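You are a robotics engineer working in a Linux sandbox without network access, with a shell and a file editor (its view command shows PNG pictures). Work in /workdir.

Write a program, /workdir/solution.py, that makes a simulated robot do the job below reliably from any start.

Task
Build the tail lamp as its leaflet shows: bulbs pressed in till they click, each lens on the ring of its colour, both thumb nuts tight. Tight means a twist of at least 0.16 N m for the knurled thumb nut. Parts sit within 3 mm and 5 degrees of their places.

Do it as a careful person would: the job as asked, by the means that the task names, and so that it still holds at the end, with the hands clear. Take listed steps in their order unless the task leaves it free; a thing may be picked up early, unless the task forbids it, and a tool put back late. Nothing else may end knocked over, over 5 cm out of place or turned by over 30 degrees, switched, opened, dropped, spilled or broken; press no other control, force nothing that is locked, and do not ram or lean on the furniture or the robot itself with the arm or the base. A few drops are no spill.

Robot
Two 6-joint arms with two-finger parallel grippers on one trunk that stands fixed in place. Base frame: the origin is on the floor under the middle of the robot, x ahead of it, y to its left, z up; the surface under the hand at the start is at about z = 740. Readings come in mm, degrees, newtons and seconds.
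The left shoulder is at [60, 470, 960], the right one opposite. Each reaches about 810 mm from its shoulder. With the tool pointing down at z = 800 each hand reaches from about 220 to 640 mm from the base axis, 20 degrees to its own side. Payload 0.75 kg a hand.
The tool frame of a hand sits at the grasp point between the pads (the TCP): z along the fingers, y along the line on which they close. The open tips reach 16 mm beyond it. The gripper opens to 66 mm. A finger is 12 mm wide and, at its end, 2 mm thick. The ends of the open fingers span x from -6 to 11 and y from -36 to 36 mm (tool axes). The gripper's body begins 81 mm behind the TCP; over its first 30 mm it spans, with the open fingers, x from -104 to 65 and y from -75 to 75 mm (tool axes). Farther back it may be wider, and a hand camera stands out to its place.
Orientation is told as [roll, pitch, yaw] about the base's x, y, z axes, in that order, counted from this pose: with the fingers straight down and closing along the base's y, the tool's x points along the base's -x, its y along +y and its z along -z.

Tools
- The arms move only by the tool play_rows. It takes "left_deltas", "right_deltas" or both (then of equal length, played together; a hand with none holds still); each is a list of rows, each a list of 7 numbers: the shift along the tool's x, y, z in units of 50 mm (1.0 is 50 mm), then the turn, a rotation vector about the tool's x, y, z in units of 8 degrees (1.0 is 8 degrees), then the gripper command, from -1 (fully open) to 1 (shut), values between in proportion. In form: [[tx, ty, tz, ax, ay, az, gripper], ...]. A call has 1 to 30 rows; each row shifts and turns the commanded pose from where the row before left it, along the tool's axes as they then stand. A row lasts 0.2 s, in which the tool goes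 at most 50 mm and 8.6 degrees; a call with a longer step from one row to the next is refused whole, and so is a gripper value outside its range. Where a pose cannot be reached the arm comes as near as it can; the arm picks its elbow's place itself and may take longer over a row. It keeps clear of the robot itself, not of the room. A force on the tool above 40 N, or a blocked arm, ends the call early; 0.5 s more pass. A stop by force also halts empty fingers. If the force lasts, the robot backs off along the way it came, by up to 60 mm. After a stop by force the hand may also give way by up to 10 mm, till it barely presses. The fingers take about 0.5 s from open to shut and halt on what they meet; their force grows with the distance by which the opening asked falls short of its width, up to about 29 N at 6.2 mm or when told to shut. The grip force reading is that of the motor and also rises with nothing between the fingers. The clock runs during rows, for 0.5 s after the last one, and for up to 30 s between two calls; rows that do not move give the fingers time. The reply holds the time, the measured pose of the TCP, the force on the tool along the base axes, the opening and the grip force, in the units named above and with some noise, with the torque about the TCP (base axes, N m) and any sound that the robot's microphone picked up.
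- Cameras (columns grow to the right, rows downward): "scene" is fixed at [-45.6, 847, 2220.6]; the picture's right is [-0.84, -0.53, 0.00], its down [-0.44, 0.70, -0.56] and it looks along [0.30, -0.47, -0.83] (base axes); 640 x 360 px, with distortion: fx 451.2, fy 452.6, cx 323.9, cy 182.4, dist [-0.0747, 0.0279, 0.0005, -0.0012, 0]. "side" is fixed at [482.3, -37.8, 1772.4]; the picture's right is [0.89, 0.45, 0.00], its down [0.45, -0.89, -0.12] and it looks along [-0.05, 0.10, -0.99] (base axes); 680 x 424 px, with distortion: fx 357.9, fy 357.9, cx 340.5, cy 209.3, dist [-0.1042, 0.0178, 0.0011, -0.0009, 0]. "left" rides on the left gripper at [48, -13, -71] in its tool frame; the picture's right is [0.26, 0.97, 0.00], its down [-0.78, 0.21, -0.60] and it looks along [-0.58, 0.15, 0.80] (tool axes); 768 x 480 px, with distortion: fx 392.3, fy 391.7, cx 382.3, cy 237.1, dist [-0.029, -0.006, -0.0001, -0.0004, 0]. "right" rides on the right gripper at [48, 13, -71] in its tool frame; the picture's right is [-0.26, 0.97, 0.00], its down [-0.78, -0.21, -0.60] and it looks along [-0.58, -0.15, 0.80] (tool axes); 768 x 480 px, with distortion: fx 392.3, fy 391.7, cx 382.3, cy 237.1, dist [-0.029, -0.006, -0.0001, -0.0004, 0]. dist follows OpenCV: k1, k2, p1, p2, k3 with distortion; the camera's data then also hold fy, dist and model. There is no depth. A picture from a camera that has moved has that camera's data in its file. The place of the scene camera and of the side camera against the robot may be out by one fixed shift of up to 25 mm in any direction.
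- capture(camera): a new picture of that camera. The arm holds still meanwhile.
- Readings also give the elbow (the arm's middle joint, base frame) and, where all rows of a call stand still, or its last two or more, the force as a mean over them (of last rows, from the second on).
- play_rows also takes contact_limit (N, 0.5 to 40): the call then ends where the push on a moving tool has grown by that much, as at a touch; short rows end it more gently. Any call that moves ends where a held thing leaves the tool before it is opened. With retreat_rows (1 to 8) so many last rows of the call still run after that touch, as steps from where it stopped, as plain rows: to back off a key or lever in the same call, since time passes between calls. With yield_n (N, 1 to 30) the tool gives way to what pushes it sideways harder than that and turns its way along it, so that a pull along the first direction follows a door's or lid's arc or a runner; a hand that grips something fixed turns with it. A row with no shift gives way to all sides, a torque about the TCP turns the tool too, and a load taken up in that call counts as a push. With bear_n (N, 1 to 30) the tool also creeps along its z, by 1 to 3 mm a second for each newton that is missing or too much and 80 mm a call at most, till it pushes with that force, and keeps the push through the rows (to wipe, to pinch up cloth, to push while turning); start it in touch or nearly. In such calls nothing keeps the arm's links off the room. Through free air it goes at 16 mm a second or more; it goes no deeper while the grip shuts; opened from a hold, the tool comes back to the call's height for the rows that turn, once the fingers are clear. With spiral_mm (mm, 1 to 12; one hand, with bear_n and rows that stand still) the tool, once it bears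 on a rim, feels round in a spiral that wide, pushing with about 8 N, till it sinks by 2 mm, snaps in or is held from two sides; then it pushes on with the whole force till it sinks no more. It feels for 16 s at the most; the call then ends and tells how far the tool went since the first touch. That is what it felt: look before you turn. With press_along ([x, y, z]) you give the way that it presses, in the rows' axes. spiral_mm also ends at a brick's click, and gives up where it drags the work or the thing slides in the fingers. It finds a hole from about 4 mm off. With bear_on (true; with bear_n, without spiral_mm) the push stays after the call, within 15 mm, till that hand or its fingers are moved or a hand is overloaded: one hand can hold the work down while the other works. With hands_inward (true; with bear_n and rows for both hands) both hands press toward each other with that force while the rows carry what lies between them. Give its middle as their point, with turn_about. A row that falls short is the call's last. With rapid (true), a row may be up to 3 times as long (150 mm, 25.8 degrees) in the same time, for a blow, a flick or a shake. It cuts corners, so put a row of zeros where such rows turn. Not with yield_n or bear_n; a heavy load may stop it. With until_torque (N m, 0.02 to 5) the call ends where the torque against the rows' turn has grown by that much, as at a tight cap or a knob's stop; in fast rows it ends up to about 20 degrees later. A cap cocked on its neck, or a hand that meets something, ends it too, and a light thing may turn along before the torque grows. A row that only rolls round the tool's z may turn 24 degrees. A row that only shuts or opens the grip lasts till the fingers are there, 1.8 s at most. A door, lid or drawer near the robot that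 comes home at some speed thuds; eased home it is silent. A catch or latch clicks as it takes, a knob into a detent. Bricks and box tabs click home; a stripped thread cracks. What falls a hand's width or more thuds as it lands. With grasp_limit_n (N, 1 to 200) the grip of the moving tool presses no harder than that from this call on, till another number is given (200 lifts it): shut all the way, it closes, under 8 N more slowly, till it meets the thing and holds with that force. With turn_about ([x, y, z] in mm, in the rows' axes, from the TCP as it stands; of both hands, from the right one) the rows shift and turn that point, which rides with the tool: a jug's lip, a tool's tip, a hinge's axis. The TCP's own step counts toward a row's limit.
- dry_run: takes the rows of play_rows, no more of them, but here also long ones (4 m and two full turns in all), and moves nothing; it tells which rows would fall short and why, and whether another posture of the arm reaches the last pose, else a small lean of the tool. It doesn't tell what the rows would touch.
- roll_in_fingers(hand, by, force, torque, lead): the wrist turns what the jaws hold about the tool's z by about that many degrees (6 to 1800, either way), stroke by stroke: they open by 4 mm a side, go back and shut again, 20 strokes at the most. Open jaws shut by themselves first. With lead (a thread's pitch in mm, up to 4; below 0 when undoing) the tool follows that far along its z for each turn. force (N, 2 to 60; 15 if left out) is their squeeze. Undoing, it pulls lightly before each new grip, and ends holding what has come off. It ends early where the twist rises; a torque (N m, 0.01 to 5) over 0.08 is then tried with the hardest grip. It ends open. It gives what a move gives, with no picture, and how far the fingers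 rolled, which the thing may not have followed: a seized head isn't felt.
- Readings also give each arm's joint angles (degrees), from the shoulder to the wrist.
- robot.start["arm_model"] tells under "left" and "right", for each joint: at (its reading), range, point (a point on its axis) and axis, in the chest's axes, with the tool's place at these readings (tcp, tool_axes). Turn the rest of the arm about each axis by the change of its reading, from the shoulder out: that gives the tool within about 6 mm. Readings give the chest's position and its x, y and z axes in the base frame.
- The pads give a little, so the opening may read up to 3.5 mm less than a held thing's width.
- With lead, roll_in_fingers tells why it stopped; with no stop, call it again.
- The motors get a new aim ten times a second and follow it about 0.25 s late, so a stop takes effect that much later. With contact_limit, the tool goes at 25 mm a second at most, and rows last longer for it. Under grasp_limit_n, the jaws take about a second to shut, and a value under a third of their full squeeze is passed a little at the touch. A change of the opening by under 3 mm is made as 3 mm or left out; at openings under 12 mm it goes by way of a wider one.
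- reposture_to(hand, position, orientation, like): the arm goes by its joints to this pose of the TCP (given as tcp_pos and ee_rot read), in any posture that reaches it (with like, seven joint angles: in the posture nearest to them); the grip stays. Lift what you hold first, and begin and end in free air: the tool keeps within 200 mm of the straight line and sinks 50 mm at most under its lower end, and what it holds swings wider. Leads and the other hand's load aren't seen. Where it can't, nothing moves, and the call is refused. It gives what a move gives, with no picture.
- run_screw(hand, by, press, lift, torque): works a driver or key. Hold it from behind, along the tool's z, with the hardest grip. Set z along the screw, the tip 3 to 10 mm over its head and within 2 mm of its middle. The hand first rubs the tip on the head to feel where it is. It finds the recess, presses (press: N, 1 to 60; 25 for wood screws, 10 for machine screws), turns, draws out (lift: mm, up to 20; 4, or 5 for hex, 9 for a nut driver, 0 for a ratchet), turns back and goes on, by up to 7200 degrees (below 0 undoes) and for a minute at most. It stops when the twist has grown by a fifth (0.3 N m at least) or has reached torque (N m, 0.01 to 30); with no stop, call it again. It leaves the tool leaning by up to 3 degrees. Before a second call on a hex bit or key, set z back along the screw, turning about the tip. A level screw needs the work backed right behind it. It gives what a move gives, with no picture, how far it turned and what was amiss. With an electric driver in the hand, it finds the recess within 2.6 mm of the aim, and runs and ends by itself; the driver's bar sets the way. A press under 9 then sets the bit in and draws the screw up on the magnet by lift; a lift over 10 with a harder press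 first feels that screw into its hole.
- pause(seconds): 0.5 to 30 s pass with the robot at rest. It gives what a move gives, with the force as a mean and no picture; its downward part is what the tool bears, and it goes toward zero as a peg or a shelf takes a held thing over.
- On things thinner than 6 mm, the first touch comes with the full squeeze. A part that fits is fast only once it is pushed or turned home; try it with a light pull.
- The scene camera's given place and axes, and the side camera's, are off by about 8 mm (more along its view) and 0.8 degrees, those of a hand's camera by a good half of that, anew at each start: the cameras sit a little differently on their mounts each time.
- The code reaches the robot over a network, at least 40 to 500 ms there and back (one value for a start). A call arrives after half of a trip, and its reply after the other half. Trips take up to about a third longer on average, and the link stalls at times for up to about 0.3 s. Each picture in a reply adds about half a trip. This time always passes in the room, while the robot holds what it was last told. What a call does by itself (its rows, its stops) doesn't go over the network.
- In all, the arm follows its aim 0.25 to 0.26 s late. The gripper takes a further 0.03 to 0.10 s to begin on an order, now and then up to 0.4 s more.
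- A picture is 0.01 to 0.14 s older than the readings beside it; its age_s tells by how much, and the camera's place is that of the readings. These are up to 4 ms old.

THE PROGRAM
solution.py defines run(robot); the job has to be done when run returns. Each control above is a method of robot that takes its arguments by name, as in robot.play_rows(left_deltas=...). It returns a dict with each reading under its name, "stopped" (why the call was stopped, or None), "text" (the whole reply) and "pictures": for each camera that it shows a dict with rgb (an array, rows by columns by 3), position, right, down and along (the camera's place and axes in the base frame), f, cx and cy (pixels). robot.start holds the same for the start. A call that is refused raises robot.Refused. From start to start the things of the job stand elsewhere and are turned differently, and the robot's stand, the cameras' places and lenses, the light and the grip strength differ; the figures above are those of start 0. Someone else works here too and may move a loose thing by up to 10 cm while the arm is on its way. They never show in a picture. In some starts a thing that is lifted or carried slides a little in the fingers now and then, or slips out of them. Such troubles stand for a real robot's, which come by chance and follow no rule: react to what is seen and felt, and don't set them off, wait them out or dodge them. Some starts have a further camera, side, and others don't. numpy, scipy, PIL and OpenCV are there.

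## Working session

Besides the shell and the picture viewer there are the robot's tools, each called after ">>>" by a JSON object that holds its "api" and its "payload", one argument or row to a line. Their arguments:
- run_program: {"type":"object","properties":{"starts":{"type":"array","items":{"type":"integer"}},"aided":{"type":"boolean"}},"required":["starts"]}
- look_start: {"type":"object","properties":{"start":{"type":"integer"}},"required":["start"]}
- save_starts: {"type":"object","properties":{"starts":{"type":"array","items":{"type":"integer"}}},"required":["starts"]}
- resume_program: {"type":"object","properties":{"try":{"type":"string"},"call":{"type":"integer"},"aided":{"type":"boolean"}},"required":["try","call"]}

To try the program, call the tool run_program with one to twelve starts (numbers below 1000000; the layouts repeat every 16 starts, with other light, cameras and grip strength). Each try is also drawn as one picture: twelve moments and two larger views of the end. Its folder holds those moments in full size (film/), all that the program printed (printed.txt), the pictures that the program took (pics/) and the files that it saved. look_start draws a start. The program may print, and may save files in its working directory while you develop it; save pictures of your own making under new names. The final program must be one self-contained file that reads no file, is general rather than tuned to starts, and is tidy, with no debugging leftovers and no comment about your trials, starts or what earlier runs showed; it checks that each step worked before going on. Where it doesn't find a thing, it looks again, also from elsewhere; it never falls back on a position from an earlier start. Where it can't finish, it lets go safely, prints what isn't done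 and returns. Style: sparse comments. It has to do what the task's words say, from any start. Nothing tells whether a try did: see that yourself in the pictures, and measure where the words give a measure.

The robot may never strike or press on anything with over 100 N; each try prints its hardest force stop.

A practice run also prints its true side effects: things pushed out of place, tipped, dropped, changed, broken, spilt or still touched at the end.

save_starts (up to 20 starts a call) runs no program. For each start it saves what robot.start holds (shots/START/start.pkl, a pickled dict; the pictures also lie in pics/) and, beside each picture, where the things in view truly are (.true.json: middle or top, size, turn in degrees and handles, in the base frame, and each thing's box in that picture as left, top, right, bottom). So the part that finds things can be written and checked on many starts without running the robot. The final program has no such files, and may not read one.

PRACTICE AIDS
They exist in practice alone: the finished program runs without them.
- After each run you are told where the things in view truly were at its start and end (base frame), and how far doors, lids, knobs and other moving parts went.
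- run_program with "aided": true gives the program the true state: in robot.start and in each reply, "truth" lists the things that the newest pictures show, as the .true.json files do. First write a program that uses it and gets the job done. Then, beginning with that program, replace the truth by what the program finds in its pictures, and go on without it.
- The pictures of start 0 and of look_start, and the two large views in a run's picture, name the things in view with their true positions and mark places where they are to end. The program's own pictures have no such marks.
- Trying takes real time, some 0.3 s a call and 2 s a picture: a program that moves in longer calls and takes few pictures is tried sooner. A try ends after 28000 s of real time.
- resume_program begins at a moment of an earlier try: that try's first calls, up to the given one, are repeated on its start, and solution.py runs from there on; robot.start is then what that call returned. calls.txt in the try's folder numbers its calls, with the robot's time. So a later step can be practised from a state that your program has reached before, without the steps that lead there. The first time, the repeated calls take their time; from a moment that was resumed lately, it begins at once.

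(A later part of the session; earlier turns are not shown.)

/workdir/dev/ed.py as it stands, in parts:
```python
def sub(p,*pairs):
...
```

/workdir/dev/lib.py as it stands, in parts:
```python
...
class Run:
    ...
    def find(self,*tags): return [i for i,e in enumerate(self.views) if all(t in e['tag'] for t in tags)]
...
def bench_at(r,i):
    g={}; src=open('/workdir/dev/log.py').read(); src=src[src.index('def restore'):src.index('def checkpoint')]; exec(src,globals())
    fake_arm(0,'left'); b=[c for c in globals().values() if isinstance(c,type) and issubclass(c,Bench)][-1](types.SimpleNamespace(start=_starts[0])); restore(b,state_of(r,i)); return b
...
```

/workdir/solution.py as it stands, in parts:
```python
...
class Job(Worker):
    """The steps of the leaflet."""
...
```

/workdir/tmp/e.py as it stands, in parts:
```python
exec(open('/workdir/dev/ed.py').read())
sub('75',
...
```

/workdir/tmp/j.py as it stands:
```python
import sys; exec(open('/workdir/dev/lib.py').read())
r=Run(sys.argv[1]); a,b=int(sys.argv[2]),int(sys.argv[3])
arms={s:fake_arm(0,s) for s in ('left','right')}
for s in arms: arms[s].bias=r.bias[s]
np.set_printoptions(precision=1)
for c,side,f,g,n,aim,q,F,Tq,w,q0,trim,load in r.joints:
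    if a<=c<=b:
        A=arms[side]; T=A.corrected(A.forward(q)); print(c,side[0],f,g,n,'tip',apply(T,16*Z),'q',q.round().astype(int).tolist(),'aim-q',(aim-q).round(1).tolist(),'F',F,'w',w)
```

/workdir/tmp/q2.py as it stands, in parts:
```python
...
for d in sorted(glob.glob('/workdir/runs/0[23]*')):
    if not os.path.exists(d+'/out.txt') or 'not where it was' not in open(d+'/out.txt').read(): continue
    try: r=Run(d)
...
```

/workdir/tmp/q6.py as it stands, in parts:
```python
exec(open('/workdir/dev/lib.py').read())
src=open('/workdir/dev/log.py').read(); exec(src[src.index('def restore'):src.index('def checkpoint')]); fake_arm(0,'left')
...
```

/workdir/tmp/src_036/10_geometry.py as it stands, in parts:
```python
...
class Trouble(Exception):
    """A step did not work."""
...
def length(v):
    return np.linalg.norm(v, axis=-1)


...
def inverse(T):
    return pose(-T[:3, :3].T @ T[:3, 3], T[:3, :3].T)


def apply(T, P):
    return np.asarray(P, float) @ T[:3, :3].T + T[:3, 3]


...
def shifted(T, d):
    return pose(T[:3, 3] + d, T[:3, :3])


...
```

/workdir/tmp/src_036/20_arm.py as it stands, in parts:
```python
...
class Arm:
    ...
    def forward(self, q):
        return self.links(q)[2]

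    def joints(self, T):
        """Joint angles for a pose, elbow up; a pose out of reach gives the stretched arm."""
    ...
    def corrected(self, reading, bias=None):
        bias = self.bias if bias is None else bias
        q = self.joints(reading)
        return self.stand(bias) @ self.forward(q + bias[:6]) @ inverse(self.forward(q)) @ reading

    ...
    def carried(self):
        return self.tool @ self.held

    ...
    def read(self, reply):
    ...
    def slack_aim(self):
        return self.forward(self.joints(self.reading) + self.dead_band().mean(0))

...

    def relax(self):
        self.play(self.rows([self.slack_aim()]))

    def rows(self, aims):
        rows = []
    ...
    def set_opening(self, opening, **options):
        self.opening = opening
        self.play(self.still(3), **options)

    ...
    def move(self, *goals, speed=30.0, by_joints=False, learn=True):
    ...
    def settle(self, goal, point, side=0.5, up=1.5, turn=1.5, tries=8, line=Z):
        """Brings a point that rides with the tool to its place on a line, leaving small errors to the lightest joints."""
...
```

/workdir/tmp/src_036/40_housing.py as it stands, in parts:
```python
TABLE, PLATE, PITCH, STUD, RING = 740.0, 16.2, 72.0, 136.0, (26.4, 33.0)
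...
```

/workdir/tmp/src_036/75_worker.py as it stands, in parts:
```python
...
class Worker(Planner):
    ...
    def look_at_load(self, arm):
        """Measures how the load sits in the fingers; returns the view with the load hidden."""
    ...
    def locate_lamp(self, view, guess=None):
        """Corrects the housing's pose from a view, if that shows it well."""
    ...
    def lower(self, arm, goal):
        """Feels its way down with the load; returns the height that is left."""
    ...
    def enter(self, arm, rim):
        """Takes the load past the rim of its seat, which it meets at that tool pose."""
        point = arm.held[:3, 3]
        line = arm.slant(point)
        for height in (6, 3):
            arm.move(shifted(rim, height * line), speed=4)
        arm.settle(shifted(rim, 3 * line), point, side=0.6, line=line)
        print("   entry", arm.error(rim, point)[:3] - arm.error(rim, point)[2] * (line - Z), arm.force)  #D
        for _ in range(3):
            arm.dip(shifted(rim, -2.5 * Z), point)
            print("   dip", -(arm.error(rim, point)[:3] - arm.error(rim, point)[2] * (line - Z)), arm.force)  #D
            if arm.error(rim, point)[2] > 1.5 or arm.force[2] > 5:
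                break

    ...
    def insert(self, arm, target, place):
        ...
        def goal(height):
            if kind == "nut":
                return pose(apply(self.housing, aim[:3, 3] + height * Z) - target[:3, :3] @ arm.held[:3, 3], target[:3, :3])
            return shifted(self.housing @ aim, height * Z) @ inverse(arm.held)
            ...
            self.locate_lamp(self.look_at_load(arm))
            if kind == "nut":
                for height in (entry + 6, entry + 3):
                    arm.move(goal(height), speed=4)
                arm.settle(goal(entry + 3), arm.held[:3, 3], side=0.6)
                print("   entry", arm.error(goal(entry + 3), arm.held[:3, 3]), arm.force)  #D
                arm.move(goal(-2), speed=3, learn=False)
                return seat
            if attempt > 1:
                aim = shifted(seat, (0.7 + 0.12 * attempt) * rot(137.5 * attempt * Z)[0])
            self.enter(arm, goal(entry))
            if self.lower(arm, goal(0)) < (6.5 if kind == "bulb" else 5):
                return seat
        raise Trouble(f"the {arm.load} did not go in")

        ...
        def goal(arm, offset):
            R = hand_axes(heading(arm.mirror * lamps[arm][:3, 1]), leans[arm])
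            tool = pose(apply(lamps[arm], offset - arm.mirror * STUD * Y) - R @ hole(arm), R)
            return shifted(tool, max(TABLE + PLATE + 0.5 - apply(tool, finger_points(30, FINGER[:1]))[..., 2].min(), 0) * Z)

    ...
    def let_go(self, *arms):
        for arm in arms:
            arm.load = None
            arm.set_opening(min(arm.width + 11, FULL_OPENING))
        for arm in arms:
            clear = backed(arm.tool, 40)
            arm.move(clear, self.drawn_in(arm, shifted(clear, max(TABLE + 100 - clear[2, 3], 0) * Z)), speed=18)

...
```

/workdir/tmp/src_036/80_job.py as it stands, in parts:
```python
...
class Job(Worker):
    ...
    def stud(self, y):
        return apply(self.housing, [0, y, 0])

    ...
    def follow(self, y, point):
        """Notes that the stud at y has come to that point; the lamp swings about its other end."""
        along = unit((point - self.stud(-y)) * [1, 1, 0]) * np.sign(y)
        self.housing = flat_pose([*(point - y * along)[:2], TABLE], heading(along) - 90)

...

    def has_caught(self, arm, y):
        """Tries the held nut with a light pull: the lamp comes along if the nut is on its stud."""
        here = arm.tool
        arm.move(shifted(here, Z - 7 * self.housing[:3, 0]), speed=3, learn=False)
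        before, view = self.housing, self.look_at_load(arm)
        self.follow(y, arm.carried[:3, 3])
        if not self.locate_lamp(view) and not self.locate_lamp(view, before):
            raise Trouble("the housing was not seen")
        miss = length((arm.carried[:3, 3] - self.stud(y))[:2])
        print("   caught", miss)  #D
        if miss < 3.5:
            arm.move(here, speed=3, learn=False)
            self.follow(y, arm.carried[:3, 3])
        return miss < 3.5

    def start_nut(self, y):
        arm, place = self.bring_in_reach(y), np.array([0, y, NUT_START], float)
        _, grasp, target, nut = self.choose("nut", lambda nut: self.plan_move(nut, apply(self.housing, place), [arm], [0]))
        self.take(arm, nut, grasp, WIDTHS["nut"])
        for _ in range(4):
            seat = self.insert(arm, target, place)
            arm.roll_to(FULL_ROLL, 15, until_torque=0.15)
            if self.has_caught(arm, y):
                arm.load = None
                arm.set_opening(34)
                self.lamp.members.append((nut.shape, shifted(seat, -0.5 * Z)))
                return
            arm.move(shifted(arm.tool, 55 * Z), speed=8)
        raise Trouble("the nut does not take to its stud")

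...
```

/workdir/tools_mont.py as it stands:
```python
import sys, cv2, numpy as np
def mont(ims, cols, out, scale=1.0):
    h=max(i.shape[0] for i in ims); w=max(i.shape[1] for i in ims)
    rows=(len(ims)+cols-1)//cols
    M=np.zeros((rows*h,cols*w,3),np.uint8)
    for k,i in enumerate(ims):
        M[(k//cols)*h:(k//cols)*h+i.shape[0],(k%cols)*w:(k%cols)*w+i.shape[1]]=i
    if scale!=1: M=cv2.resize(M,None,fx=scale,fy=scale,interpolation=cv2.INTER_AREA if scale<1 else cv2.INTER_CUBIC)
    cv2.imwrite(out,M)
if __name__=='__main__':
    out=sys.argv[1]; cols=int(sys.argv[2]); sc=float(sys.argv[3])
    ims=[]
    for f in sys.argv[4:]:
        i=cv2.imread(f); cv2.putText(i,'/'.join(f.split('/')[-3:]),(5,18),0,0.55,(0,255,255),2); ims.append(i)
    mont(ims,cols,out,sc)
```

View /workdir/tmp/a.png

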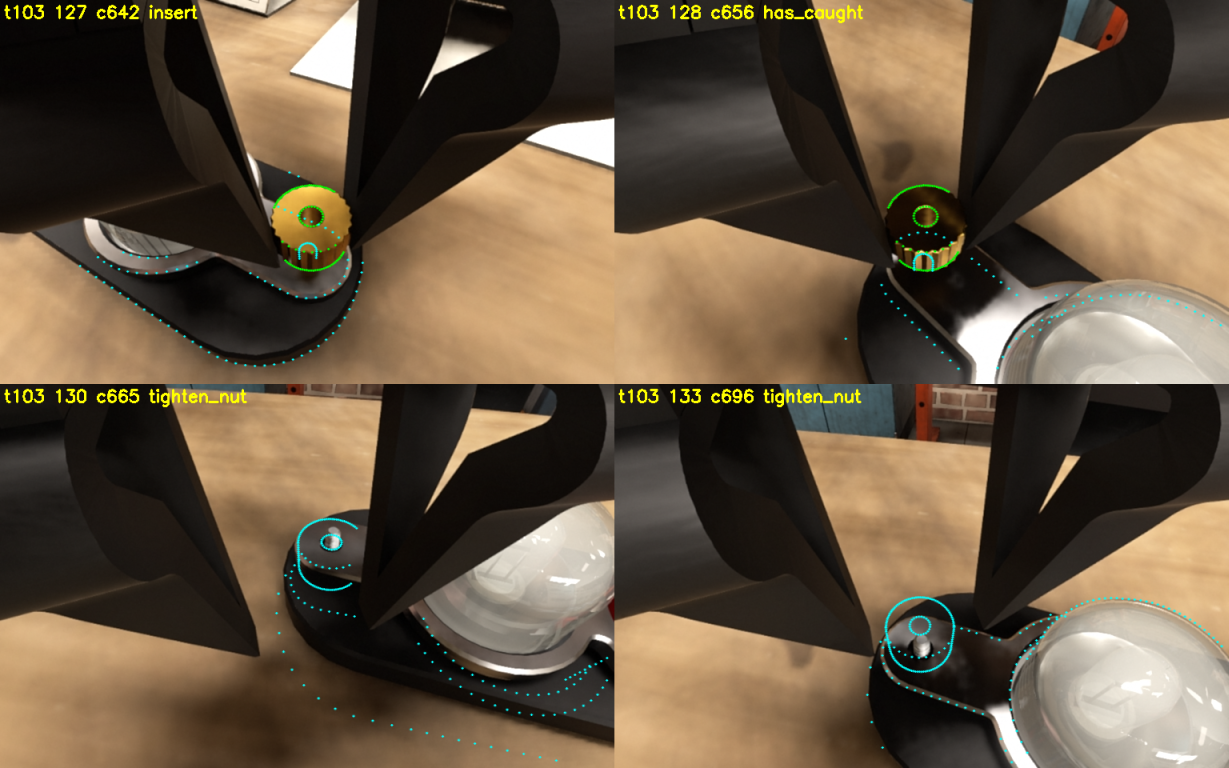

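```bash
cd /workdir && cat > tmp/q7.py <<'E'
exec(open('/workdir/dev/lib.py').read())
import re
rows=[]
for d in sorted(glob.glob('/workdir/runs/03[1356]_*')):
    r=Run(d); J={j[0]:j for j in r.joints}; txt=open(d+'/out.txt').read(); misses=[float(m) for m in re.findall(r'   caught (\S+)',txt)]
    for i,miss in zip(r.find('has_caught'),misses):
        b=bench_at(r,i); a=getattr(b,r.views[i]['side']); c=r.views[i]['call']; y=STUD if a.side=='left' else -STUD
        def nut(k): return apply(inverse(b.housing),(a.corrected(a.forward(J[k][6]))@a.held)[:3,3])-[0,y,0]
        if J[c-2][2]!='roll_to': continue
        e,dn,ro,pu=nut(c-4),nut(c-3),nut(c-2),nut(c-1)
        rows.append((length(dn[:2]),f"{r.name[:3]}{r.name[9:]:>4} {a.side[0]} above {length(e[:2]):.1f} down {length(dn[:2]):.1f} z {dn[2]:.1f} F {J[c-3][7][2]:4.1f} | rolled {ro[0]:5.1f} {ro[1]:5.1f} z {ro[2]:.1f} F {J[c-2][7][2]:4.1f} by {abs(J[c-2][6][5]-J[c-3][6][5]):3.0f} | pull {(pu-ro)[0]:4.1f} {(pu-ro)[1]:4.1f} {(pu-ro)[2]:4.1f} hx {a.held[0,3]:.1f} miss {miss:.1f}"))
rows.sort(); print(len(rows),np.percentile([r[0] for r in rows],[25,50,75,90]))
for r in rows[::9]+rows[-16:]+[r for r in rows if float(r[1].split()[-1])>3]: print(r[1])
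E
python tmp/q7.py; grep -B14 -A8 "!! trouble" runs/036_start108/out.txt | cut -c1-150
```

```text
87 [0.51 0.93 1.48 1.96]
033  65 r above 0.5 down 0.1 z 33.4 F  3.6 | rolled   0.1   0.0 z 32.9 F  8.0 by 166 | pull -6.6 -0.7 -0.2 hx 0.2 miss 0.4
033  55 r above 0.3 down 0.3 z 33.9 F  0.1 | rolled   0.8   0.6 z 33.4 F -2.7 by 165 | pull -6.6 -1.0 -0.2 hx 0.8 miss 1.5
031  55 l above 0.6 down 0.5 z 32.6 F  4.7 | rolled  -1.9   0.6 z 31.9 F  9.8 by 160 | pull -4.4  0.8  0.3 hx -0.9 miss 1.5
033  60 r above 0.6 down 0.6 z 32.8 F  5.1 | rolled  11.8   7.8 z 32.4 F  0.9 by 160 | pull -8.0 -0.4  0.3 hx 6.8 miss 0.7
031  63 r above 0.4 down 0.8 z 32.5 F  6.5 | rolled   3.3   2.1 z 32.2 F  3.5 by 163 | pull -5.1 -0.8  0.2 hx 0.2 miss 2.0
033  54 l above 0.4 down 1.0 z 32.9 F  4.5 | rolled   2.7   0.2 z 32.5 F  3.9 by 159 | pull -6.7  0.5  0.0 hx 0.7 miss 1.0
035  86 l above 0.5 down 1.2 z 33.2 F  6.8 | rolled   2.1  -1.0 z 32.9 F  5.0 by 159 | pull -4.8  0.2  0.1 hx 0.8 miss 0.9
036  99 r above 0.5 down 1.4 z 33.0 F  4.4 | rolled   2.0   2.1 z 32.6 F  6.5 by 169 | pull -4.1 -0.5  0.1 hx 0.7 miss 0.5
036 100 r above 0.2 down 1.6 z 33.0 F  3.1 | rolled   0.6  -0.4 z 32.5 F  3.4 by 161 | pull -4.1 -0.2  0.3 hx -0.7 miss 0.3
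033  69 l above 0.2 down 2.1 z 33.9 F  5.1 | rolled   4.4  -3.4 z 32.7 F  5.3 by 156 | pull -5.8  0.6  0.2 hx 1.7 miss 1.0
033  68 r above 0.2 down 1.6 z 33.2 F  3.6 | rolled   3.2  -0.5 z 32.7 F  3.8 by 158 | pull -5.9 -0.4  0.1 hx 0.8 miss 0.2
036 100 r above 0.2 down 1.6 z 33.0 F  3.1 | rolled   0.6  -0.4 z 32.5 F  3.4 by 161 | pull -4.1 -0.2  0.3 hx -0.7 miss 0.3
033  78 l above 0.5 down 1.7 z 32.8 F  5.1 | rolled   4.1  -1.8 z 32.1 F  1.9 by 160 | pull -6.1  0.4 -0.1 hx 1.4 miss 0.6
031  71 l above 0.3 down 1.7 z 32.6 F  1.7 | rolled   0.7   1.4 z 32.1 F  0.1 by 159 | pull -7.1  1.2  0.2 hx -0.6 miss 0.5
031  75 r above 0.4 down 1.8 z 28.6 F  3.0 | rolled  -0.7   2.1 z 28.2 F  5.5 by 169 | pull -3.1 -0.8 -0.1 hx 0.8 miss 0.3
035  95 l above 0.4 down 1.9 z 33.0 F  6.9 | rolled   0.2  -1.5 z 32.6 F  7.3 by 170 | pull -6.8  1.5 -0.4 hx -1.0 miss 0.1
033  59 r above 0.4 down 2.0 z 32.6 F  0.4 | rolled  -1.4   0.6 z 30.2 F  0.8 by 169 | pull -3.6 -0.2  0.4 hx -0.3 miss 0.6
033  55 l above 0.3 down 2.0 z 32.7 F  2.8 | rolled   1.3   0.5 z 32.3 F  2.1 by 160 | pull -5.7  1.6  0.1 hx -0.3 miss 0.6
031  76 l above 0.7 down 2.0 z 33.0 F  0.8 | rolled   1.0  -1.4 z 32.5 F  2.4 by 164 | pull -4.7  0.8 -0.1 hx -0.2 miss 0.5
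033  54 r above 0.2 down 2.0 z 33.0 F  4.3 | rolled   1.6   1.9 z 32.3 F  4.4 by 170 | pull -2.5 -0.4  0.3 hx 0.9 miss 0.7
033  69 l above 0.2 down 2.1 z 33.9 F  5.1 | rolled   4.4  -3.4 z 32.7 F  5.3 by 156 | pull -5.8  0.6  0.2 hx 1.7 miss 1.0
036 108 l above 0.5 down 2.2 z 34.5 F  2.0 | rolled   3.8  -2.8 z 33.5 F  2.9 by 165 | pull -5.0  1.2 -0.2 hx 1.1 miss 0.8
036 103 r above 1.6 down 2.2 z 34.4 F  6.3 | rolled   5.6  -0.8 z 34.4 F  8.7 by 164 | pull -4.8 -1.8  2.4 hx 1.5 miss 2.0
036 102 l above 0.6 down 2.4 z 32.5 F  7.0 | rolled   0.0  -0.0 z 32.1 F  3.4 by 159 | pull -3.8  0.6 -0.0 hx -0.7 miss 0.4
036 110 l above 0.5 down 2.5 z 34.9 F  3.4 | rolled   2.3  -8.1 z 34.3 F  1.4 by 160 | pull -5.6 -1.9  2.6 hx 1.0 miss 11.7
036 102 r above 2.2 down 3.5 z 35.3 F  0.3 | rolled   3.5   0.4 z 32.3 F -0.4 by 170 | pull -0.4  0.0 -0.0 hx 0.1 miss 1.0
033  60 r above 0.4 down 1.1 z 31.0 F  1.0 | rolled  -2.9   4.7 z 28.3 F  1.5 by 160 | pull -7.1  1.4  2.0 hx 0.8 miss 24.5
036 110 l above 0.5 down 2.5 z 34.9 F  3.4 | rolled   2.3  -8.1 z 34.3 F  1.4 by 160 | pull -5.6 -1.9  2.6 hx 1.0 miss 11.7
   grasp error [ 0.73 -0.44 -0.21 -0.13 -0.38 -0.2 ] [-0.2  0.4 -0.8]
   width 21.9 [-0.95 -0.61  0.05]
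   stroke 0.12 0.3 24 21.8 0.12 30.5 [ 2.02 -0.   19.24] 27.0
  view 154 c881 r stroke tighten_nut
   refit [0.97]   nut 0.97 [-1.39 -0.21  0.41]
   grasp error [ 0.33 -0.38  0.38 -0.18  0.05 -0.37] [ 5.   2.2 -1.5]
   width 21.8 [-0.79 -0.32 -0.31]
   drift [-6.63  1.23  0.  ] [-3.22  1.79] 21.8
   stroke 0.14 0.3 24 22.1 0.14 29.6 [ 2.66 -0.   18.11] 27.0
  view 155 c891 r stroke tighten_nut
   refit [0.99]   nut 0.99 [-1.31 -0.3   0.36]
   grasp error [0.66 0.03 0.7  0.42 0.07 0.28] [-0.9 -0.6  0.2]
   width 22.1 [2.49 1.43 1.42]
   stroke 0.297 0.3 24 22.1 0.31 29.6 [ 2.18 -0.   18.29] 27.0
!! trouble: the left arm did not get there
  view 156 c912 r find_lamp attempt
   refit [0.93]   lamp 0.93 [ 1.33 -0.22 -0.29 -0.01 -0.01 -1.29]
!! trouble: the left arm did not get there
  view 157 c923 r find_lamp attempt
   refit [0.92]   lamp 0.92 [-0.02  0.08 -0.33 -0.01 -0.01 -0.06]
  view 158 c927 l straddle tighten_nut
   refit [0.85]   lamp 0.85 [ 0.23 -0.69 -0.3   0.04  0.03  0.16]
   grasp error [-0.25  0.31 -0.14 -1.12 -1.33  0.52] [-0.5  0.2  0.1]
  view 159 c938 r stroke tighten_nut
   refit [0.86]   nut 0.86 [-0.66  0.24 -0.25]
   grasp error [ 0.11  0.26  0.45 -0.17 -0.14  0.18] [-0.6 -0.6  2.2]
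```

```bash
cd /workdir && python tmp/j.py 036_start108 895 927 | cut -c1-170; python tmp/j.py 036_start108 730 895 | grep " l " | cut -c1-170 | tail; sed -n '/^## 14/,$p' runs/036_start108/out.txt | grep "stroke 0\|stroke -\|drift\|shift" | cut -c1-100 | head -50
```

```text
895 r settle reach 2 tip [ 460.7 -217.4  769.2] q [31, 38, 87, 3, 53, -1] aim-q [-0.3, -0.8, 0.4, 0.5, -0.7, 1.0] F [ 1.1  1.  -1.1] w 34.1
896 r settle reach 2 tip [ 458.1 -218.9  768.3] q [31, 38, 88, 3, 53, -1] aim-q [-0.2, -0.8, 0.2, 0.3, -1.0, 1.1] F [-0.7 -1.7 -0.5] w 34.1
897 r settle reach 2 tip [ 459.5 -218.1  769.6] q [31, 38, 87, 3, 53, 0] aim-q [-0.2, -0.8, 0.0, 0.3, -1.2, 0.8] F [-0.9 -0.6  0.2] w 34.1
898 r relax stroke 1 tip [ 459.7 -217.9  769.6] q [31, 38, 87, 3, 53, -1] aim-q [-0.2, -0.8, 0.4, 0.3, -1.1, 1.3] F [ 2.7  2.  -0.8] w 34.1
899 r set_opening squeeze 3 tip [ 459.9 -217.9  769.5] q [31, 38, 87, 3, 53, -1] aim-q [-0.2, -0.9, 0.4, 0.3, -1.1, 1.3] F [2.5 1.4 1.4] w 22.1
900 r roll_to stroke 9 tip [ 459.2 -218.2  769.6] q [31, 38, 87, 3, 54, 21] aim-q [-0.2, -0.8, 0.4, 0.3, -1.3, 3.0] F [-1.3 -2.3  0.4] w 22.1
901 r set_opening stroke 3 tip [ 460.  -217.8  769.5] q [31, 38, 87, 3, 53, 23] aim-q [-0.2, -0.9, 0.5, 0.3, -1.1, 1.2] F [ 0.8  0.2 -0.6] w 33.9
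902 r relax stroke 1 tip [ 460.5 -217.4  769.6] q [31, 38, 87, 3, 53, 22] aim-q [-0.2, -0.8, 0.3, 0.3, -0.9, 1.1] F [ 2.   1.1 -1.4] w 33.9
903 r set_opening let_go 3 tip [ 460.2 -216.7  769.6] q [31, 38, 87, 3, 53, 22] aim-q [-0.2, -0.8, 0.4, -0.0, -1.0, 1.5] F [ 0.4  0.2 -0.7] w 45.0
904 l set_opening let_go 3 tip [456.4  33.2 763.4] q [42, 50, 68, 19, 48, -56] aim-q [-0.4, -1.1, -0.8, 0.6, 1.5, -2.7] F [ 0.6 -0.3 -0.1] w 44.2
905 r move let_go 5 tip [ 459.3 -217.2  823.6] q [31, 32, 86, 3, 60, 22] aim-q [-0.2, -1.5, -0.2, 0.1, -0.8, 1.4] F [ 0.1 -0.5 -2.9] w 45.0
906 l move let_go 6 tip [456.9  49.  823.9] q [41, 42, 71, 18, 54, -55] aim-q [-0.7, -2.0, -1.6, 0.8, 1.6, -3.0] F [ 0.7 -0.4 -2.3] w 44.2
907 l move travel 12 tip [267.2 380.6 998.6] q [24, -27, 125, 2, 81, 4] aim-q [-4.7, 2.2, -2.7, -0.1, 0.5, -6.8] F [ 1.  -0.5  0.9] w 44.2
908 l free_hands attempt 1 tip [267.1 380.6 998.5] q [24, -27, 125, 2, 81, 4] aim-q [-0.6, -0.1, -1.0, 0.8, 1.5, -2.9] F [ 2.2 -1.2  0.9] w 44.2
909 r free_hands attempt 1 tip [ 459.4 -217.1  823.7] q [31, 32, 86, 3, 60, 22] aim-q [-0.2, -1.5, -0.2, 0.1, -0.8, 1.4] F [-0.1  0.1 -2.1] w 45.0
910 r move travel 9 tip [ 296.9 -392.6  999.7] q [14, -19, 118, 4, 79, -9] aim-q [0.6, -1.8, 1.9, 0.1, -0.9, 2.0] F [3.  0.9 0.6] w 45.0
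911 r move travel 10 tip [380.3 -82.2 967.5] q [50, 26, 67, 0, 81, 38] aim-q [-0.5, 0.6, -1.8, -0.0, 0.4, 1.4] F [-3.3 -4.4 -2. ] w 45.0
913 r move travel 7 tip [ 456.2 -216.2  840.5] q [31, 31, 85, 4, 63, -5] aim-q [-0.5, -0.1, 1.2, 0.3, -1.9, 0.8] F [0.5 0.1 1.7] w 33.9
914 r move tighten_nut 3 tip [ 457.  -216.9  789.2] q [31, 35, 88, 4, 55, -5] aim-q [-0.4, 0.0, 0.8, 0.2, -1.2, 1.2] F [0.8 0.7 1.5] w 33.9
915 l move travel 15 tip [475.3  83.1 836.8] q [37, 40, 71, 19, 57, -61] aim-q [2.0, -1.0, -0.4, 1.4, 0.6, -1.3] F [-3.4  3.   1.3] w 47.0
916 l free_hands attempt 1 tip [475.3  83.1 836.8] q [37, 40, 71, 19, 57, -61] aim-q [-0.5, -1.0, -1.0, 0.8, 1.5, -2.9] F [-3.8  3.   0.6] w 47.0
917 l move travel 14 tip [275.7 377.9 994.5] q [24, -25, 124, 2, 80, 4] aim-q [-4.4, 0.1, -1.9, -0.0, 1.6, -6.2] F [ 2.5 -1.7  0.9] w 47.0
918 r free_hands attempt 1 tip [ 457.  -217.   789.1] q [31, 35, 88, 4, 55, -5] aim-q [-0.4, 0.0, 0.8, 0.1, -1.2, 1.2] F [0.5 0.6 1.4] w 33.9
919 r set_opening let_go 3 tip [ 456.9 -217.9  788.4] q [31, 36, 88, 4, 55, -5] aim-q [-0.4, -0.1, 0.8, 0.3, -1.3, 1.1] F [-0.1 -0.2  1.4] w 45.0
920 r move let_go 5 tip [ 457.4 -217.2  829.8] q [31, 32, 86, 4, 62, -5] aim-q [-0.4, -1.8, 0.3, 0.3, -1.2, 1.1] F [ 0.1  0.4 -1.9] w 45.0
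921 r move travel 9 tip [ 296.4 -391.9  997.3] q [15, -19, 119, 4, 78, -9] aim-q [0.5, -2.0, 1.8, 0.1, -0.5, 2.5] F [2.3 1.4 0.1] w 45.0
922 r move travel 10 tip [382.1 -83.4 968.9] q [50, 27, 67, 0, 82, 38] aim-q [-0.6, 0.4, -1.0, -0.2, -0.3, 1.3] F [-3.  -4.  -1.1] w 45.0
924 r move travel 7 tip [ 455.1 -218.5  837.9] q [31, 31, 86, 3, 63, -4] aim-q [-0.3, 0.0, 0.8, 0.3, -1.3, 0.8] F [0.4 0.4 1.2] w 33.9
925 r move tighten_nut 3 tip [ 455.4 -218.1  788.8] q [31, 36, 88, 4, 56, -5] aim-q [-0.4, -0.1, 1.0, 0.3, -1.7, 1.0] F [0.9 0.8 0.2] w 33.9
926 l move travel 14 tip [460.   62.7 833.7] q [39, 41, 70, 19, 57, -60] aim-q [-0.6, -1.8, 0.5, 0.8, 0.7, -3.1] F [-3.5  3.4  0.6] w 47.0
766 l move travel 14 tip [449.   67.5 836.7] q [40, 38, 76, 18, 53, -57] aim-q [-0.6, 0.1, -2.2, 0.4, 1.6, -3.0] F [-2.8  3.6  0. ] w 45.1
768 l move straddle 3 tip [453.6  46.3 786.1] q [42, 46, 72, 19, 49, -57] aim-q [-0.4, -0.1, -1.7, 0.5, 1.3, -2.5] F [-2.5  2.9  1. ] w 45.1
769 l move reach 4 tip [455.2  34.6 760.1] q [43, 50, 69, 19, 47, -56] aim-q [-0.4, -0.1, -1.5, 0.8, 1.3, -2.9] F [-4.1  4.4  1.7] w 45.1
770 l settle reach 2 tip [455.4  32.5 760.8] q [43, 50, 69, 19, 47, -56] aim-q [-0.4, -1.2, -1.4, 0.7, 1.4, -3.2] F [-1.   1.5 -0.8] w 45.1
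771 l settle reach 2 tip [455.7  32.2 761.3] q [43, 50, 69, 19, 47, -56] aim-q [-0.6, -1.1, -1.5, 0.8, 1.7, -3.3] F [-0.9  0.2 -1.5] w 45.1
772 l settle reach 2 tip [453.3  31.1 761.9] q [43, 50, 69, 20, 48, -56] aim-q [-0.6, -1.0, -0.9, 0.6, 1.2, -3.2] F [-1.6  0.1 -0.2] w 45.1
773 l settle reach 2 tip [455.2  33.7 760.7] q [43, 50, 68, 19, 48, -56] aim-q [-0.5, -1.2, -0.8, 0.8, 1.1, -3.2] F [-0.1  0.6 -0.2] w 45.1
774 l settle reach 2 tip [455.9  31.2 763.1] q [43, 50, 68, 19, 48, -56] aim-q [-0.6, -1.1, -1.4, 0.9, 1.7, -2.9] F [-3.3  1.7  0.1] w 45.1
775 l settle reach 2 tip [454.6  31.9 763.5] q [43, 50, 68, 20, 48, -56] aim-q [-0.5, -1.0, -1.0, 0.4, 1.6, -2.6] F [-1.1 -0.8  0.5] w 45.1
776 l set_opening tighten_nut 3 tip [454.5  32.2 763.4] q [43, 50, 68, 19, 48, -56] aim-q [-0.6, -1.0, -1.0, 0.5, 1.5, -3.0] F [-0.5  0.7 -0.4] w 33.1
   stroke 0.04 0.12 163 22.1 0.04 35.0 [ 2.96 -0.   18.94] 32.5
   stroke 0.02 0.12 163 21.9 0.02 33.9 [ 2.04  0.   18.32] 31.6
   stroke 0.02 0.12 163 21.8 0.02 33.7 [ 2.99  0.   18.86] 30.7
   stroke 0.08 0.12 163 21.8 0.08 32.7 [ 3.41 -0.   19.44] 29.8
   stroke 0.05 0.12 163 22.1 0.05 32.3 [ 2.75 -0.   19.89] 28.9
   stroke 0.1 0.12 163 22.1 0.1 32.1 [ 2.66 -0.   20.76] 28.0
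   drift [-6.53 -0.37  0.  ] [-3.19 -0.65] 22.1
   stroke 0.12 0.12 -94 21.8 -0.2 33.1 [ 2.9  -0.   21.87] 27.1
   drift [-4.91 -1.12  0.  ] [-1.23 -0.54] 21.6
   stroke 0.25 0.3 24 21.8 0.25 30.2 [ 2.58  0.   18.79] 27.0
   stroke 0.23 0.3 24 21.8 0.23 30.1 [ 3.53 -0.   18.64] 27.0
   stroke 0.17 0.3 24 21.8 0.17 31.6 [ 3.48 -0.   20.25] 27.0
   stroke 0.12 0.3 24 21.8 0.12 30.5 [ 2.02 -0.   19.24] 27.0
   drift [-6.63  1.23  0.  ] [-3.22  1.79] 21.8
   stroke 0.14 0.3 24 22.1 0.14 29.6 [ 2.66 -0.   18.11] 27.0
   stroke 0.297 0.3 24 22.1 0.31 29.6 [ 2.18 -0.   18.29] 27.0
   stroke 0.12 0.12 -161 21.8 -0.25 32.8 [ 2.84 -0.   22.  ] 27.0
   stroke 0.12 0.3 24 21.8 0.12 30.9 [ 3.02 -0.   19.68] 27.0
   stroke 0.2 0.3 24 21.8 0.2 30.2 [ 1.34  0.   18.8 ] 27.0
   stroke 0.13 0.3 24 21.8 0.13 29.6 [ 1.3  -0.   18.24] 27.0
   drift [-6.97  1.02  0.  ] [-2.41  2.04] 21.8
   stroke 0.07 0.3 24 21.8 0.07 29.4 [ 2.41  0.   18.1 ] 27.0
   drift [-5.27  2.12  0.  ] [-1.61  2.48] 21.8
   stroke 0.07 0.3 24 21.8 0.07 30.0 [ 3.08 -0.   18.4 ] 27.0
   stroke 0.12 0.12 -151 21.8 -0.2 32.5 [ 3.57  0.   21.71] 27.0
   stroke 0.12 0.3 24 22.1 0.12 31.0 [ 2.39  0.   19.57] 27.0
   stroke 0.13 0.3 24 22.1 0.13 29.6 [ 1.7   0.   18.19] 27.0
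   drift [-5.    2.37  0.  ] [-1.3  2.1] 21.8
   stroke 0.17 0.3 24 22.1 0.17 29.8 [ 2.85 -0.   18.61] 27.0
   stroke 0.2 0.3 24 22.1 0.2 30.2 [ 2.85  0.   18.85] 27.0
   drift [-5.55  1.73  0.  ] [-1.59  1.86] 21.9
   stroke 0.15 0.3 24 22.1 0.15 31.2 [ 4.7  -0.   19.78] 27.0
   drift [-4.71  3.56  0.  ] [-3.13  3.12] 22.1
   stroke 0.16 0.3 24 22.1 0.16 30.8 [ 3.04 -0.   19.29] 27.0
   drift [-4.25  3.01  0.  ] [-0.07  3.17] 22.1
   stroke 0.17 0.3 24 22.1 0.17 29.8 [ 3.02  0.   18.41] 27.0
   stroke 0.12 0.3 24 22.1 0.12 29.9 [ 3.84 -0.   18.38] 27.0
   drift [-6.88  4.31  0.  ] [-1.6   3.83] 22.1
   stroke 0.2 0.3 24 22.1 0.2 30.4 [ 2.5  -0.   18.99] 27.0
   shift [-18.46  25.05   0.     0.     0.     3.78] [-14.78  27.71   0.     0.     0.     4.21]
```

```bash
cd /workdir && python - <<'E'
exec(open('/workdir/dev/lib.py').read())
r=Run('036_start108'); n=0
for j in r.joints:
    if j[1]=='left' and 560<j[0]<770 and (j[2]=='roll_to' or j[3]=='travel'): print(j[0],j[2],j[3],j[4],round(j[6][5]),(j[5]-j[6]).round(1),j[11].mean(0).round(1),j[8][2])
print()
for d in sorted(glob.glob('/workdir/runs/03[356]_*')):
    r=Run(d); out=[]
    for s in ('left','right'):
        T=[j[11].mean(0) for j in r.joints if j[1]==s]; c=pickle.loads(r.checks[min(11,len(r.checks)-1)][1])['calls']; T0=[j[11].mean(0) for j in r.joints if j[1]==s and j[0]<c]
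        out+=[np.abs(T0[-1]).max().round(1),np.abs(T[-1]).max().round(1)]
    print(r.start,*out,end=' | ')
E
grep -n "" runs/036_start108/calls.txt | sed -n '655,660p' | cut -c1-400
```

```text
571 roll_to stroke 2 2 [-0.2 -0.9 -0.1 -0.1  0.2 -2. ] [-0.2  0.  -0.2  0.   0.2 -0.4] 0.01
582 roll_to stroke 11 -21 [-0.1 -1.1 -0.2 -0.3 -0.1 -3. ] [-0.2 -0.2 -0.2 -0.   0.2 -1.6] 0.11
585 roll_to stroke 3 2 [-0.2 -1.2 -0.8 -0.2  0.8 -1.8] [-0.2 -0.2 -0.2 -0.   0.2 -1.6] 0.01
594 roll_to stroke 10 -21 [-0.1 -1.2 -0.3 -0.2  0.3 -2.8] [-0.2 -0.4  0.1 -0.1 -0.1 -1.8] 0.1
597 roll_to stroke 3 2 [-0.2 -1.4 -0.6 -0.2  0.7 -2. ] [-0.2 -0.4  0.1 -0.1 -0.1 -1.8] -0.01
612 roll_to stroke 10 -21 [-0.1 -1.3 -0.2 -0.2  0.2 -3.1] [-0.3 -0.4 -0.  -0.   0.2 -2. ] 0.12
615 roll_to stroke 3 2 [-0.3 -1.6 -0.1 -0.   0.3 -1.8] [-0.3 -0.4 -0.  -0.   0.2 -2. ] 0.0
625 roll_to stroke 10 -21 [ 0.  -1.4 -0.3 -0.2  0.4 -3.2] [-0.3 -0.3 -0.5 -0.2  0.5 -1.9] 0.14
628 roll_to stroke 3 2 [-0.3 -1.4 -0.3 -0.2  0.4 -2. ] [-0.3 -0.3 -0.5 -0.2  0.5 -1.9] -0.02
641 roll_to stroke 2 3 [-0.3 -1.5  0.3 -0.1 -0.3 -2.7] [-0.3 -0.4 -0.1 -0.2  0.1 -2. ] 0.01
651 roll_to stroke 10 -20 [-0.  -1.7  0.3 -0.2 -0.2 -3.8] [-0.4 -0.6  0.  -0.2  0.1 -2.2] 0.15
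654 roll_to stroke 3 2 [-0.4 -1.6  0.3 -0.2 -0.5 -2.5] [-0.4 -0.6  0.  -0.2  0.1 -2.2] 0.02
664 roll_to stroke 10 -20 [ 0.1 -1.8  0.  -0.3  0.1 -3.9] [-0.4 -0.7 -0.2 -0.3  0.2 -2.3] 0.16
667 roll_to stroke 3 2 [-0.3 -1.7 -0.2 -0.3  0.2 -2.1] [-0.4 -0.7 -0.2 -0.3  0.2 -2.3] -0.05
678 roll_to stroke 10 -20 [ 0.  -1.7 -0.2 -0.2  0.3 -4. ] [-0.3 -0.7 -0.4 -0.2  0.5 -2.2] 0.16
681 roll_to stroke 3 3 [-0.3 -1.7  0.3 -0.4 -0.1 -2.5] [-0.3 -0.7 -0.4 -0.2  0.5 -2.2] -0.01
691 roll_to stroke 10 -20 [ 0.1 -2.   0.4 -0.1 -0.1 -3.8] [-0.3 -0.8 -0.1 -0.1  0.1 -2.3] 0.15
694 roll_to stroke 3 2 [-0.4 -1.9  0.3 -0.1 -0.2 -2.4] [-0.3 -0.8 -0.1 -0.1  0.1 -2.3] -0.03
702 roll_to stroke 10 -20 [ 0.  -1.6 -0.1 -0.2 -0.1 -3.9] [-0.3 -0.7 -0.1 -0.2  0.2 -2.3] 0.14
705 roll_to stroke 3 2 [-0.3 -1.8 -0.  -0.2  0.2 -2.4] [-0.3 -0.7 -0.1 -0.2  0.2 -2.3] 0.02
715 roll_to stroke 10 -20 [-0.  -1.8  0.1 -0.2 -0.2 -4.2] [-0.3 -0.7  0.1 -0.2  0.1 -2.4] 0.19
718 roll_to stroke 3 2 [-0.3 -1.7  0.1 -0.3  0.1 -2.1] [-0.3 -0.7  0.1 -0.2  0.1 -2.4] -0.02
727 roll_to stroke 10 -20 [ 0.  -1.5  0.3 -0.2 -0.3 -4.2] [-0.4 -0.5 -0.2 -0.2  0.1 -2.5] 0.21
736 move travel 15 5 [-3.9  1.1 -2.   0.1  0.3 -6.2] [-0.4 -0.7  0.  -0.2 -0.  -2.5] -0.02
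766 move travel 14 -57 [-0.6  0.1 -2.2  0.4  1.6 -3. ] [-0.6 -0.4 -0.2 -0.1  0.2 -2.7] -0.07

54 1.2 1.8 0.5 2.1 | 55 0.6 1.6 0.5 1.4 | 59 0.7 1.6 0.2 0.8 | 60 0.6 3.0 0.5 1.4 | 64 0.7 3.0 0.3 1.2 | 65 0.8 2.2 1.1 2.1 | 66 0.5 2.1 0.5 1.1 | 68 0.4 1.5 0.8 1.5 | 69 0.2 2.5 0.4 0.9 | 72 0.3 3.0 0.5 1.5 | 77 0.3 1.3 0.5 1.0 | 78 0.6 1.8 0.3 0.9 | 80 0.9 1.4 0.2 0.8 | 81 0.9 1.8 0.4 1.7 | 82 0.3 2.3 0.5 1.0 | 83 0.2 1.3 0.8 1.4 | 84 0.3 2.2 0.4 1.0 | 86 0.5 1.1 0.6 1.4 | 87 0.6 0.9 1.0 1.3 | 89 0.5 2.7 0.7 1.1 | 90 0.4 2.8 0.4 1.1 | 91 0.5 2.7 0.5 1.8 | 94 1.1 0.4 0.4 0.6 | 95 0.3 2.1 0.5 2.4 | 100 0.2 2.1 0.4 0.9 | 101 0.3 1.5 0.3 1.6 | 102 0.3 1.1 0.8 2.0 | 103 0.4 1.5 0.2 0.6 | 104 0.4 0.7 0.7 1.0 | 108 0.3 2.7 0.8 2.9 | 109 0.4 2.9 0.8 0.8 | 110 0.6 2.0 0.3 1.8 | 94 0.8 1.8 1.1 1.3 | 96 0.5 1.6 0.5 1.2 | 97 0.6 2.1 0.7 1.5 | 99 0.6 1.7 0.3 0.9 | 655:655 903.4 s capture
656:656 904.5 s play_rows
657:657 905.6 s play_rows
658:658 906.6 s play_rows
659:659 907.6 s play_rows
660:660 908.3 s play_rows
```

```bash
cd /workdir && python - <<'E'
exec(open('dev/ed.py').read())
sub('20','''    def relax(self):
''','''    def relax(self):
        """Takes all push off the hand. The last joint has no slack, so its reading tells where its aim lies."""
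        self.aim = self.forward(np.r_[self.joints(self.aim)[:5], self.joints(self.slack_aim())[5]])
''')
sub('75','''        arm.settle(shifted(rim, 3 * line), point, side=0.6, line=line)
''','''        for error in (0.6, 1.0):
            arm.settle(shifted(rim, 3 * line), point, side=error, line=line)
''',('''            if kind == "nut":
                for height in''','''            if attempt > 1:'''),'','''            if self.lower(arm, goal(0)) <''','''            if kind == "nut" or self.lower(arm, goal(0)) <''')
sub('80',('''        """Tries the held nut''','''
    def start_nut'''),'''        """Tries the held nut with a light pull to both sides: the lamp comes along if the nut is on its stud."""
        here, misses = arm.tool, []
        for way in (6, -6):
            arm.move(shifted(here, Z + way * self.housing[:3, 0]), speed=3, learn=False)
            before, view = self.housing, self.look_at_load(arm)
            self.follow(y, arm.carried[:3, 3])
            if not self.locate_lamp(view) and not self.locate_lamp(view, before):
                raise Trouble("the housing was not seen")
            misses.append((arm.carried[:3, 3] - self.stud(y))[:2])
        print("   caught", length([*misses, misses[1] - misses[0]]).max(), misses)  #D
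        return length([*misses, misses[1] - misses[0]]).max() < 5
''','''                arm.load = None
                arm.set_opening(34)
''','''                arm.load = None
                arm.relax()
                arm.set_opening(34)
''')
E
sed -n '/def insert/,/def watch_bezel/p' dev/src/75_worker.py; sed -n '/def has_caught/,/def tighten_nut/p' dev/src/80_job.py; python dev/mock.py 2>&1 | tail -3; python dev/res.py 036_start103:13
```

```text
    def insert(self, arm, target, place):
        """Brings the load down to a place on the housing; returns its seat, turned as the load is."""
        kind, entry = arm.load.kind, ENTRY[arm.load.kind]
        yaw = heading((inverse(self.housing) @ target @ arm.held)[:3, 0])
        seat = aim = flat_pose(place, 180 * round(yaw / 180) if kind == "bulb" else yaw)

        def goal(height):
            if kind == "nut":
                return pose(apply(self.housing, aim[:3, 3] + height * Z) - target[:3, :3] @ arm.held[:3, 3], target[:3, :3])
            return shifted(self.housing @ aim, height * Z) @ inverse(arm.held)
        self.approach(arm, place, target[:3, :3])
        arm.move(goal(70 - 15 * (kind == "nut")))
        if kind == "nut":
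            self.locate_lamp(self.look_at_load(arm))
        for attempt in range(13):
            arm.move(goal(entry + 11), speed=15)
            self.locate_lamp(self.look_at_load(arm))
            if attempt > 1:
                aim = shifted(seat, (0.7 + 0.12 * attempt) * rot(137.5 * attempt * Z)[0])
            self.enter(arm, goal(entry))
            if kind == "nut" or self.lower(arm, goal(0)) < (6.5 if kind == "bulb" else 5):
                return seat
        raise Trouble(f"the {arm.load} did not go in")

    def watch_bezel(self, helper, arm):
    def has_caught(self, arm, y):
        """Tries the held nut with a light pull to both sides: the lamp comes along if the nut is on its stud."""
        here, misses = arm.tool, []
        for way in (6, -6):
            arm.move(shifted(here, Z + way * self.housing[:3, 0]), speed=3, learn=False)
            before, view = self.housing, self.look_at_load(arm)
            self.follow(y, arm.carried[:3, 3])
            if not self.locate_lamp(view) and not self.locate_lamp(view, before):
                raise Trouble("the housing was not seen")
            misses.append((arm.carried[:3, 3] - self.stud(y))[:2])
        print("   caught", length([*misses, misses[1] - misses[0]]).max(), misses)  #D
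        return length([*misses, misses[1] - misses[0]]).max() < 5

    def start_nut(self, y):
        arm, place = self.bring_in_reach(y), np.array([0, y, NUT_START], float)
        _, grasp, target, nut = self.choose("nut", lambda nut: self.plan_move(nut, apply(self.housing, place), [arm], [0]))
        self.take(arm, nut, grasp, WIDTHS["nut"])
        for _ in range(4):
            seat = self.insert(arm, target, place)
            arm.roll_to(FULL_ROLL, 15, until_torque=0.15)
            if self.has_caught(arm, y):
                arm.load = None
                arm.relax()
                arm.set_opening(34)
                self.lamp.members.append((nut.shape, shifted(seat, -0.5 * Z)))
                return
            arm.move(shifted(arm.tool, 55 * Z), speed=8)
        raise Trouble("the nut does not take to its stud")

    def tighten_nut(self, y):
1 19 ; 2 36 ; 3 51 ; 4 86 ; 5 113 ; 6 140 ; 7 158 ; 8 177 ; 9 194 ; 10 222 ; 11 245 ; 12 329 ; 13 346 ; 14 430 ; 15 430 ; ok
4 47 ; 5 74 ; 6 101 ; ok
resume 036_start103 call 627
```

```bash
cd /workdir && cat >> solution.py <<'E'
_ins = Job.insert; _n = [0]
def _insert(self, arm, target, place):
    _n[0] += 1
    return _ins(self, arm, target, place + (_n[0] == 1) * np.array([3.5, 0, 0]))
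Job.insert = _insert
E
```

```text
(no output)
```

>>> {"api": "resume_program", "payload": {
  "try": "036_start103",
  "call": 627
}}

```text
start 103: the program ran to its end; ended at 1118 s after 179 calls; force stops 0; side effects: none; picture: runs/037_start103/film.png
truly, at the start (base frame, mm): tail lamp housing middle [415.0, 26.0, 757.0], turned -82.0 degrees; lamp reflector middle [274.0, 45.0, 750.0], turned -147.0 degrees; orange lens middle [326.0, -245.0, 765.0], turned 41.0 degrees; lamp reflector middle [228.0, 348.0, 750.0], turned 176.0 degrees; red lens middle [295.0, -131.0, 765.0], turned -148.0 degrees; lamp reflector middle [364.0, 309.0, 750.0], turned 174.0 degrees; white lens middle [508.0, -210.0, 765.0], turned 158.0 degrees; chrome bezel middle [513.0, 150.0, 752.0], turned -84.0 degrees; wedge bulb middle [438.0, 347.0, 750.0], turned 141.0 degrees; wedge bulb middle [313.0, -51.0, 750.0], turned -134.0 degrees; wedge bulb middle [378.0, 218.0, 750.0], turned -40.0 degrees; knurled thumb nut middle [372.0, 386.0, 747.0], turned 78.0 degrees; knurled thumb nut middle [254.0, -58.0, 747.0], turned -116.0 degrees; dirty filter middle [469.0, -373.0, 762.0], turned -81.0 degrees; kit box leaflet middle [683.0, -204.0, 873.0], turned 96.0 degrees
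truly, at the end (base frame, mm): tail lamp housing middle [418.0, 40.0, 757.0], turned -88.0 degrees; lamp reflector middle [423.0, 112.0, 766.0], turned -143.0 degrees; orange lens middle [423.0, 112.0, 781.0], turned -10.0 degrees; lamp reflector middle [428.0, -32.0, 766.0], turned -114.0 degrees; red lens middle [425.0, 40.0, 781.0], turned 164.0 degrees; lamp reflector middle [426.0, 40.0, 766.0], turned 138.0 degrees; white lens middle [428.0, -32.0, 781.0], turned 170.0 degrees; chrome bezel middle [425.0, 39.0, 763.0], turned -88.0 degrees; wedge bulb middle [428.0, -32.0, 779.0], turned 91.0 degrees; wedge bulb middle [423.0, 112.0, 779.0], turned -87.0 degrees; wedge bulb middle [425.0, 40.0, 779.0], turned 91.0 degrees; knurled thumb nut middle [421.0, 176.0, 774.0], turned -63.0 degrees; knurled thumb nut middle [430.0, -96.0, 774.0], turned 177.0 degrees; wing nut middle [458.0, -550.0, 873.0], turned -84.0 degrees; dirty filter middle [469.0, -373.0, 762.0], turned -81.0 degrees; air cleaner lid middle [464.0, -610.0, 866.0], turned -84.0 degrees
truly, parts that move: blue kit box left lid wing turns from 90 (shut) to 0 (open) degrees: 0 at the start, 0 to 0 on the way, 0 at the end; blue kit box left side turns from 90 (shut) to 0 (open) degrees: 0 at the start, 0 to 0 on the way, 0 at the end; blue kit box left back ear turns from 90 (shut) to 0 (open) degrees: 0 at the start, 0 to 0 on the way, 0 at the end
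== checkpoint end call 806 view 21 clock 1118.4
ALL DONE, troubles: 0
calls 806 pictures 21 clock 1118.4 real 851 cpu 4
```

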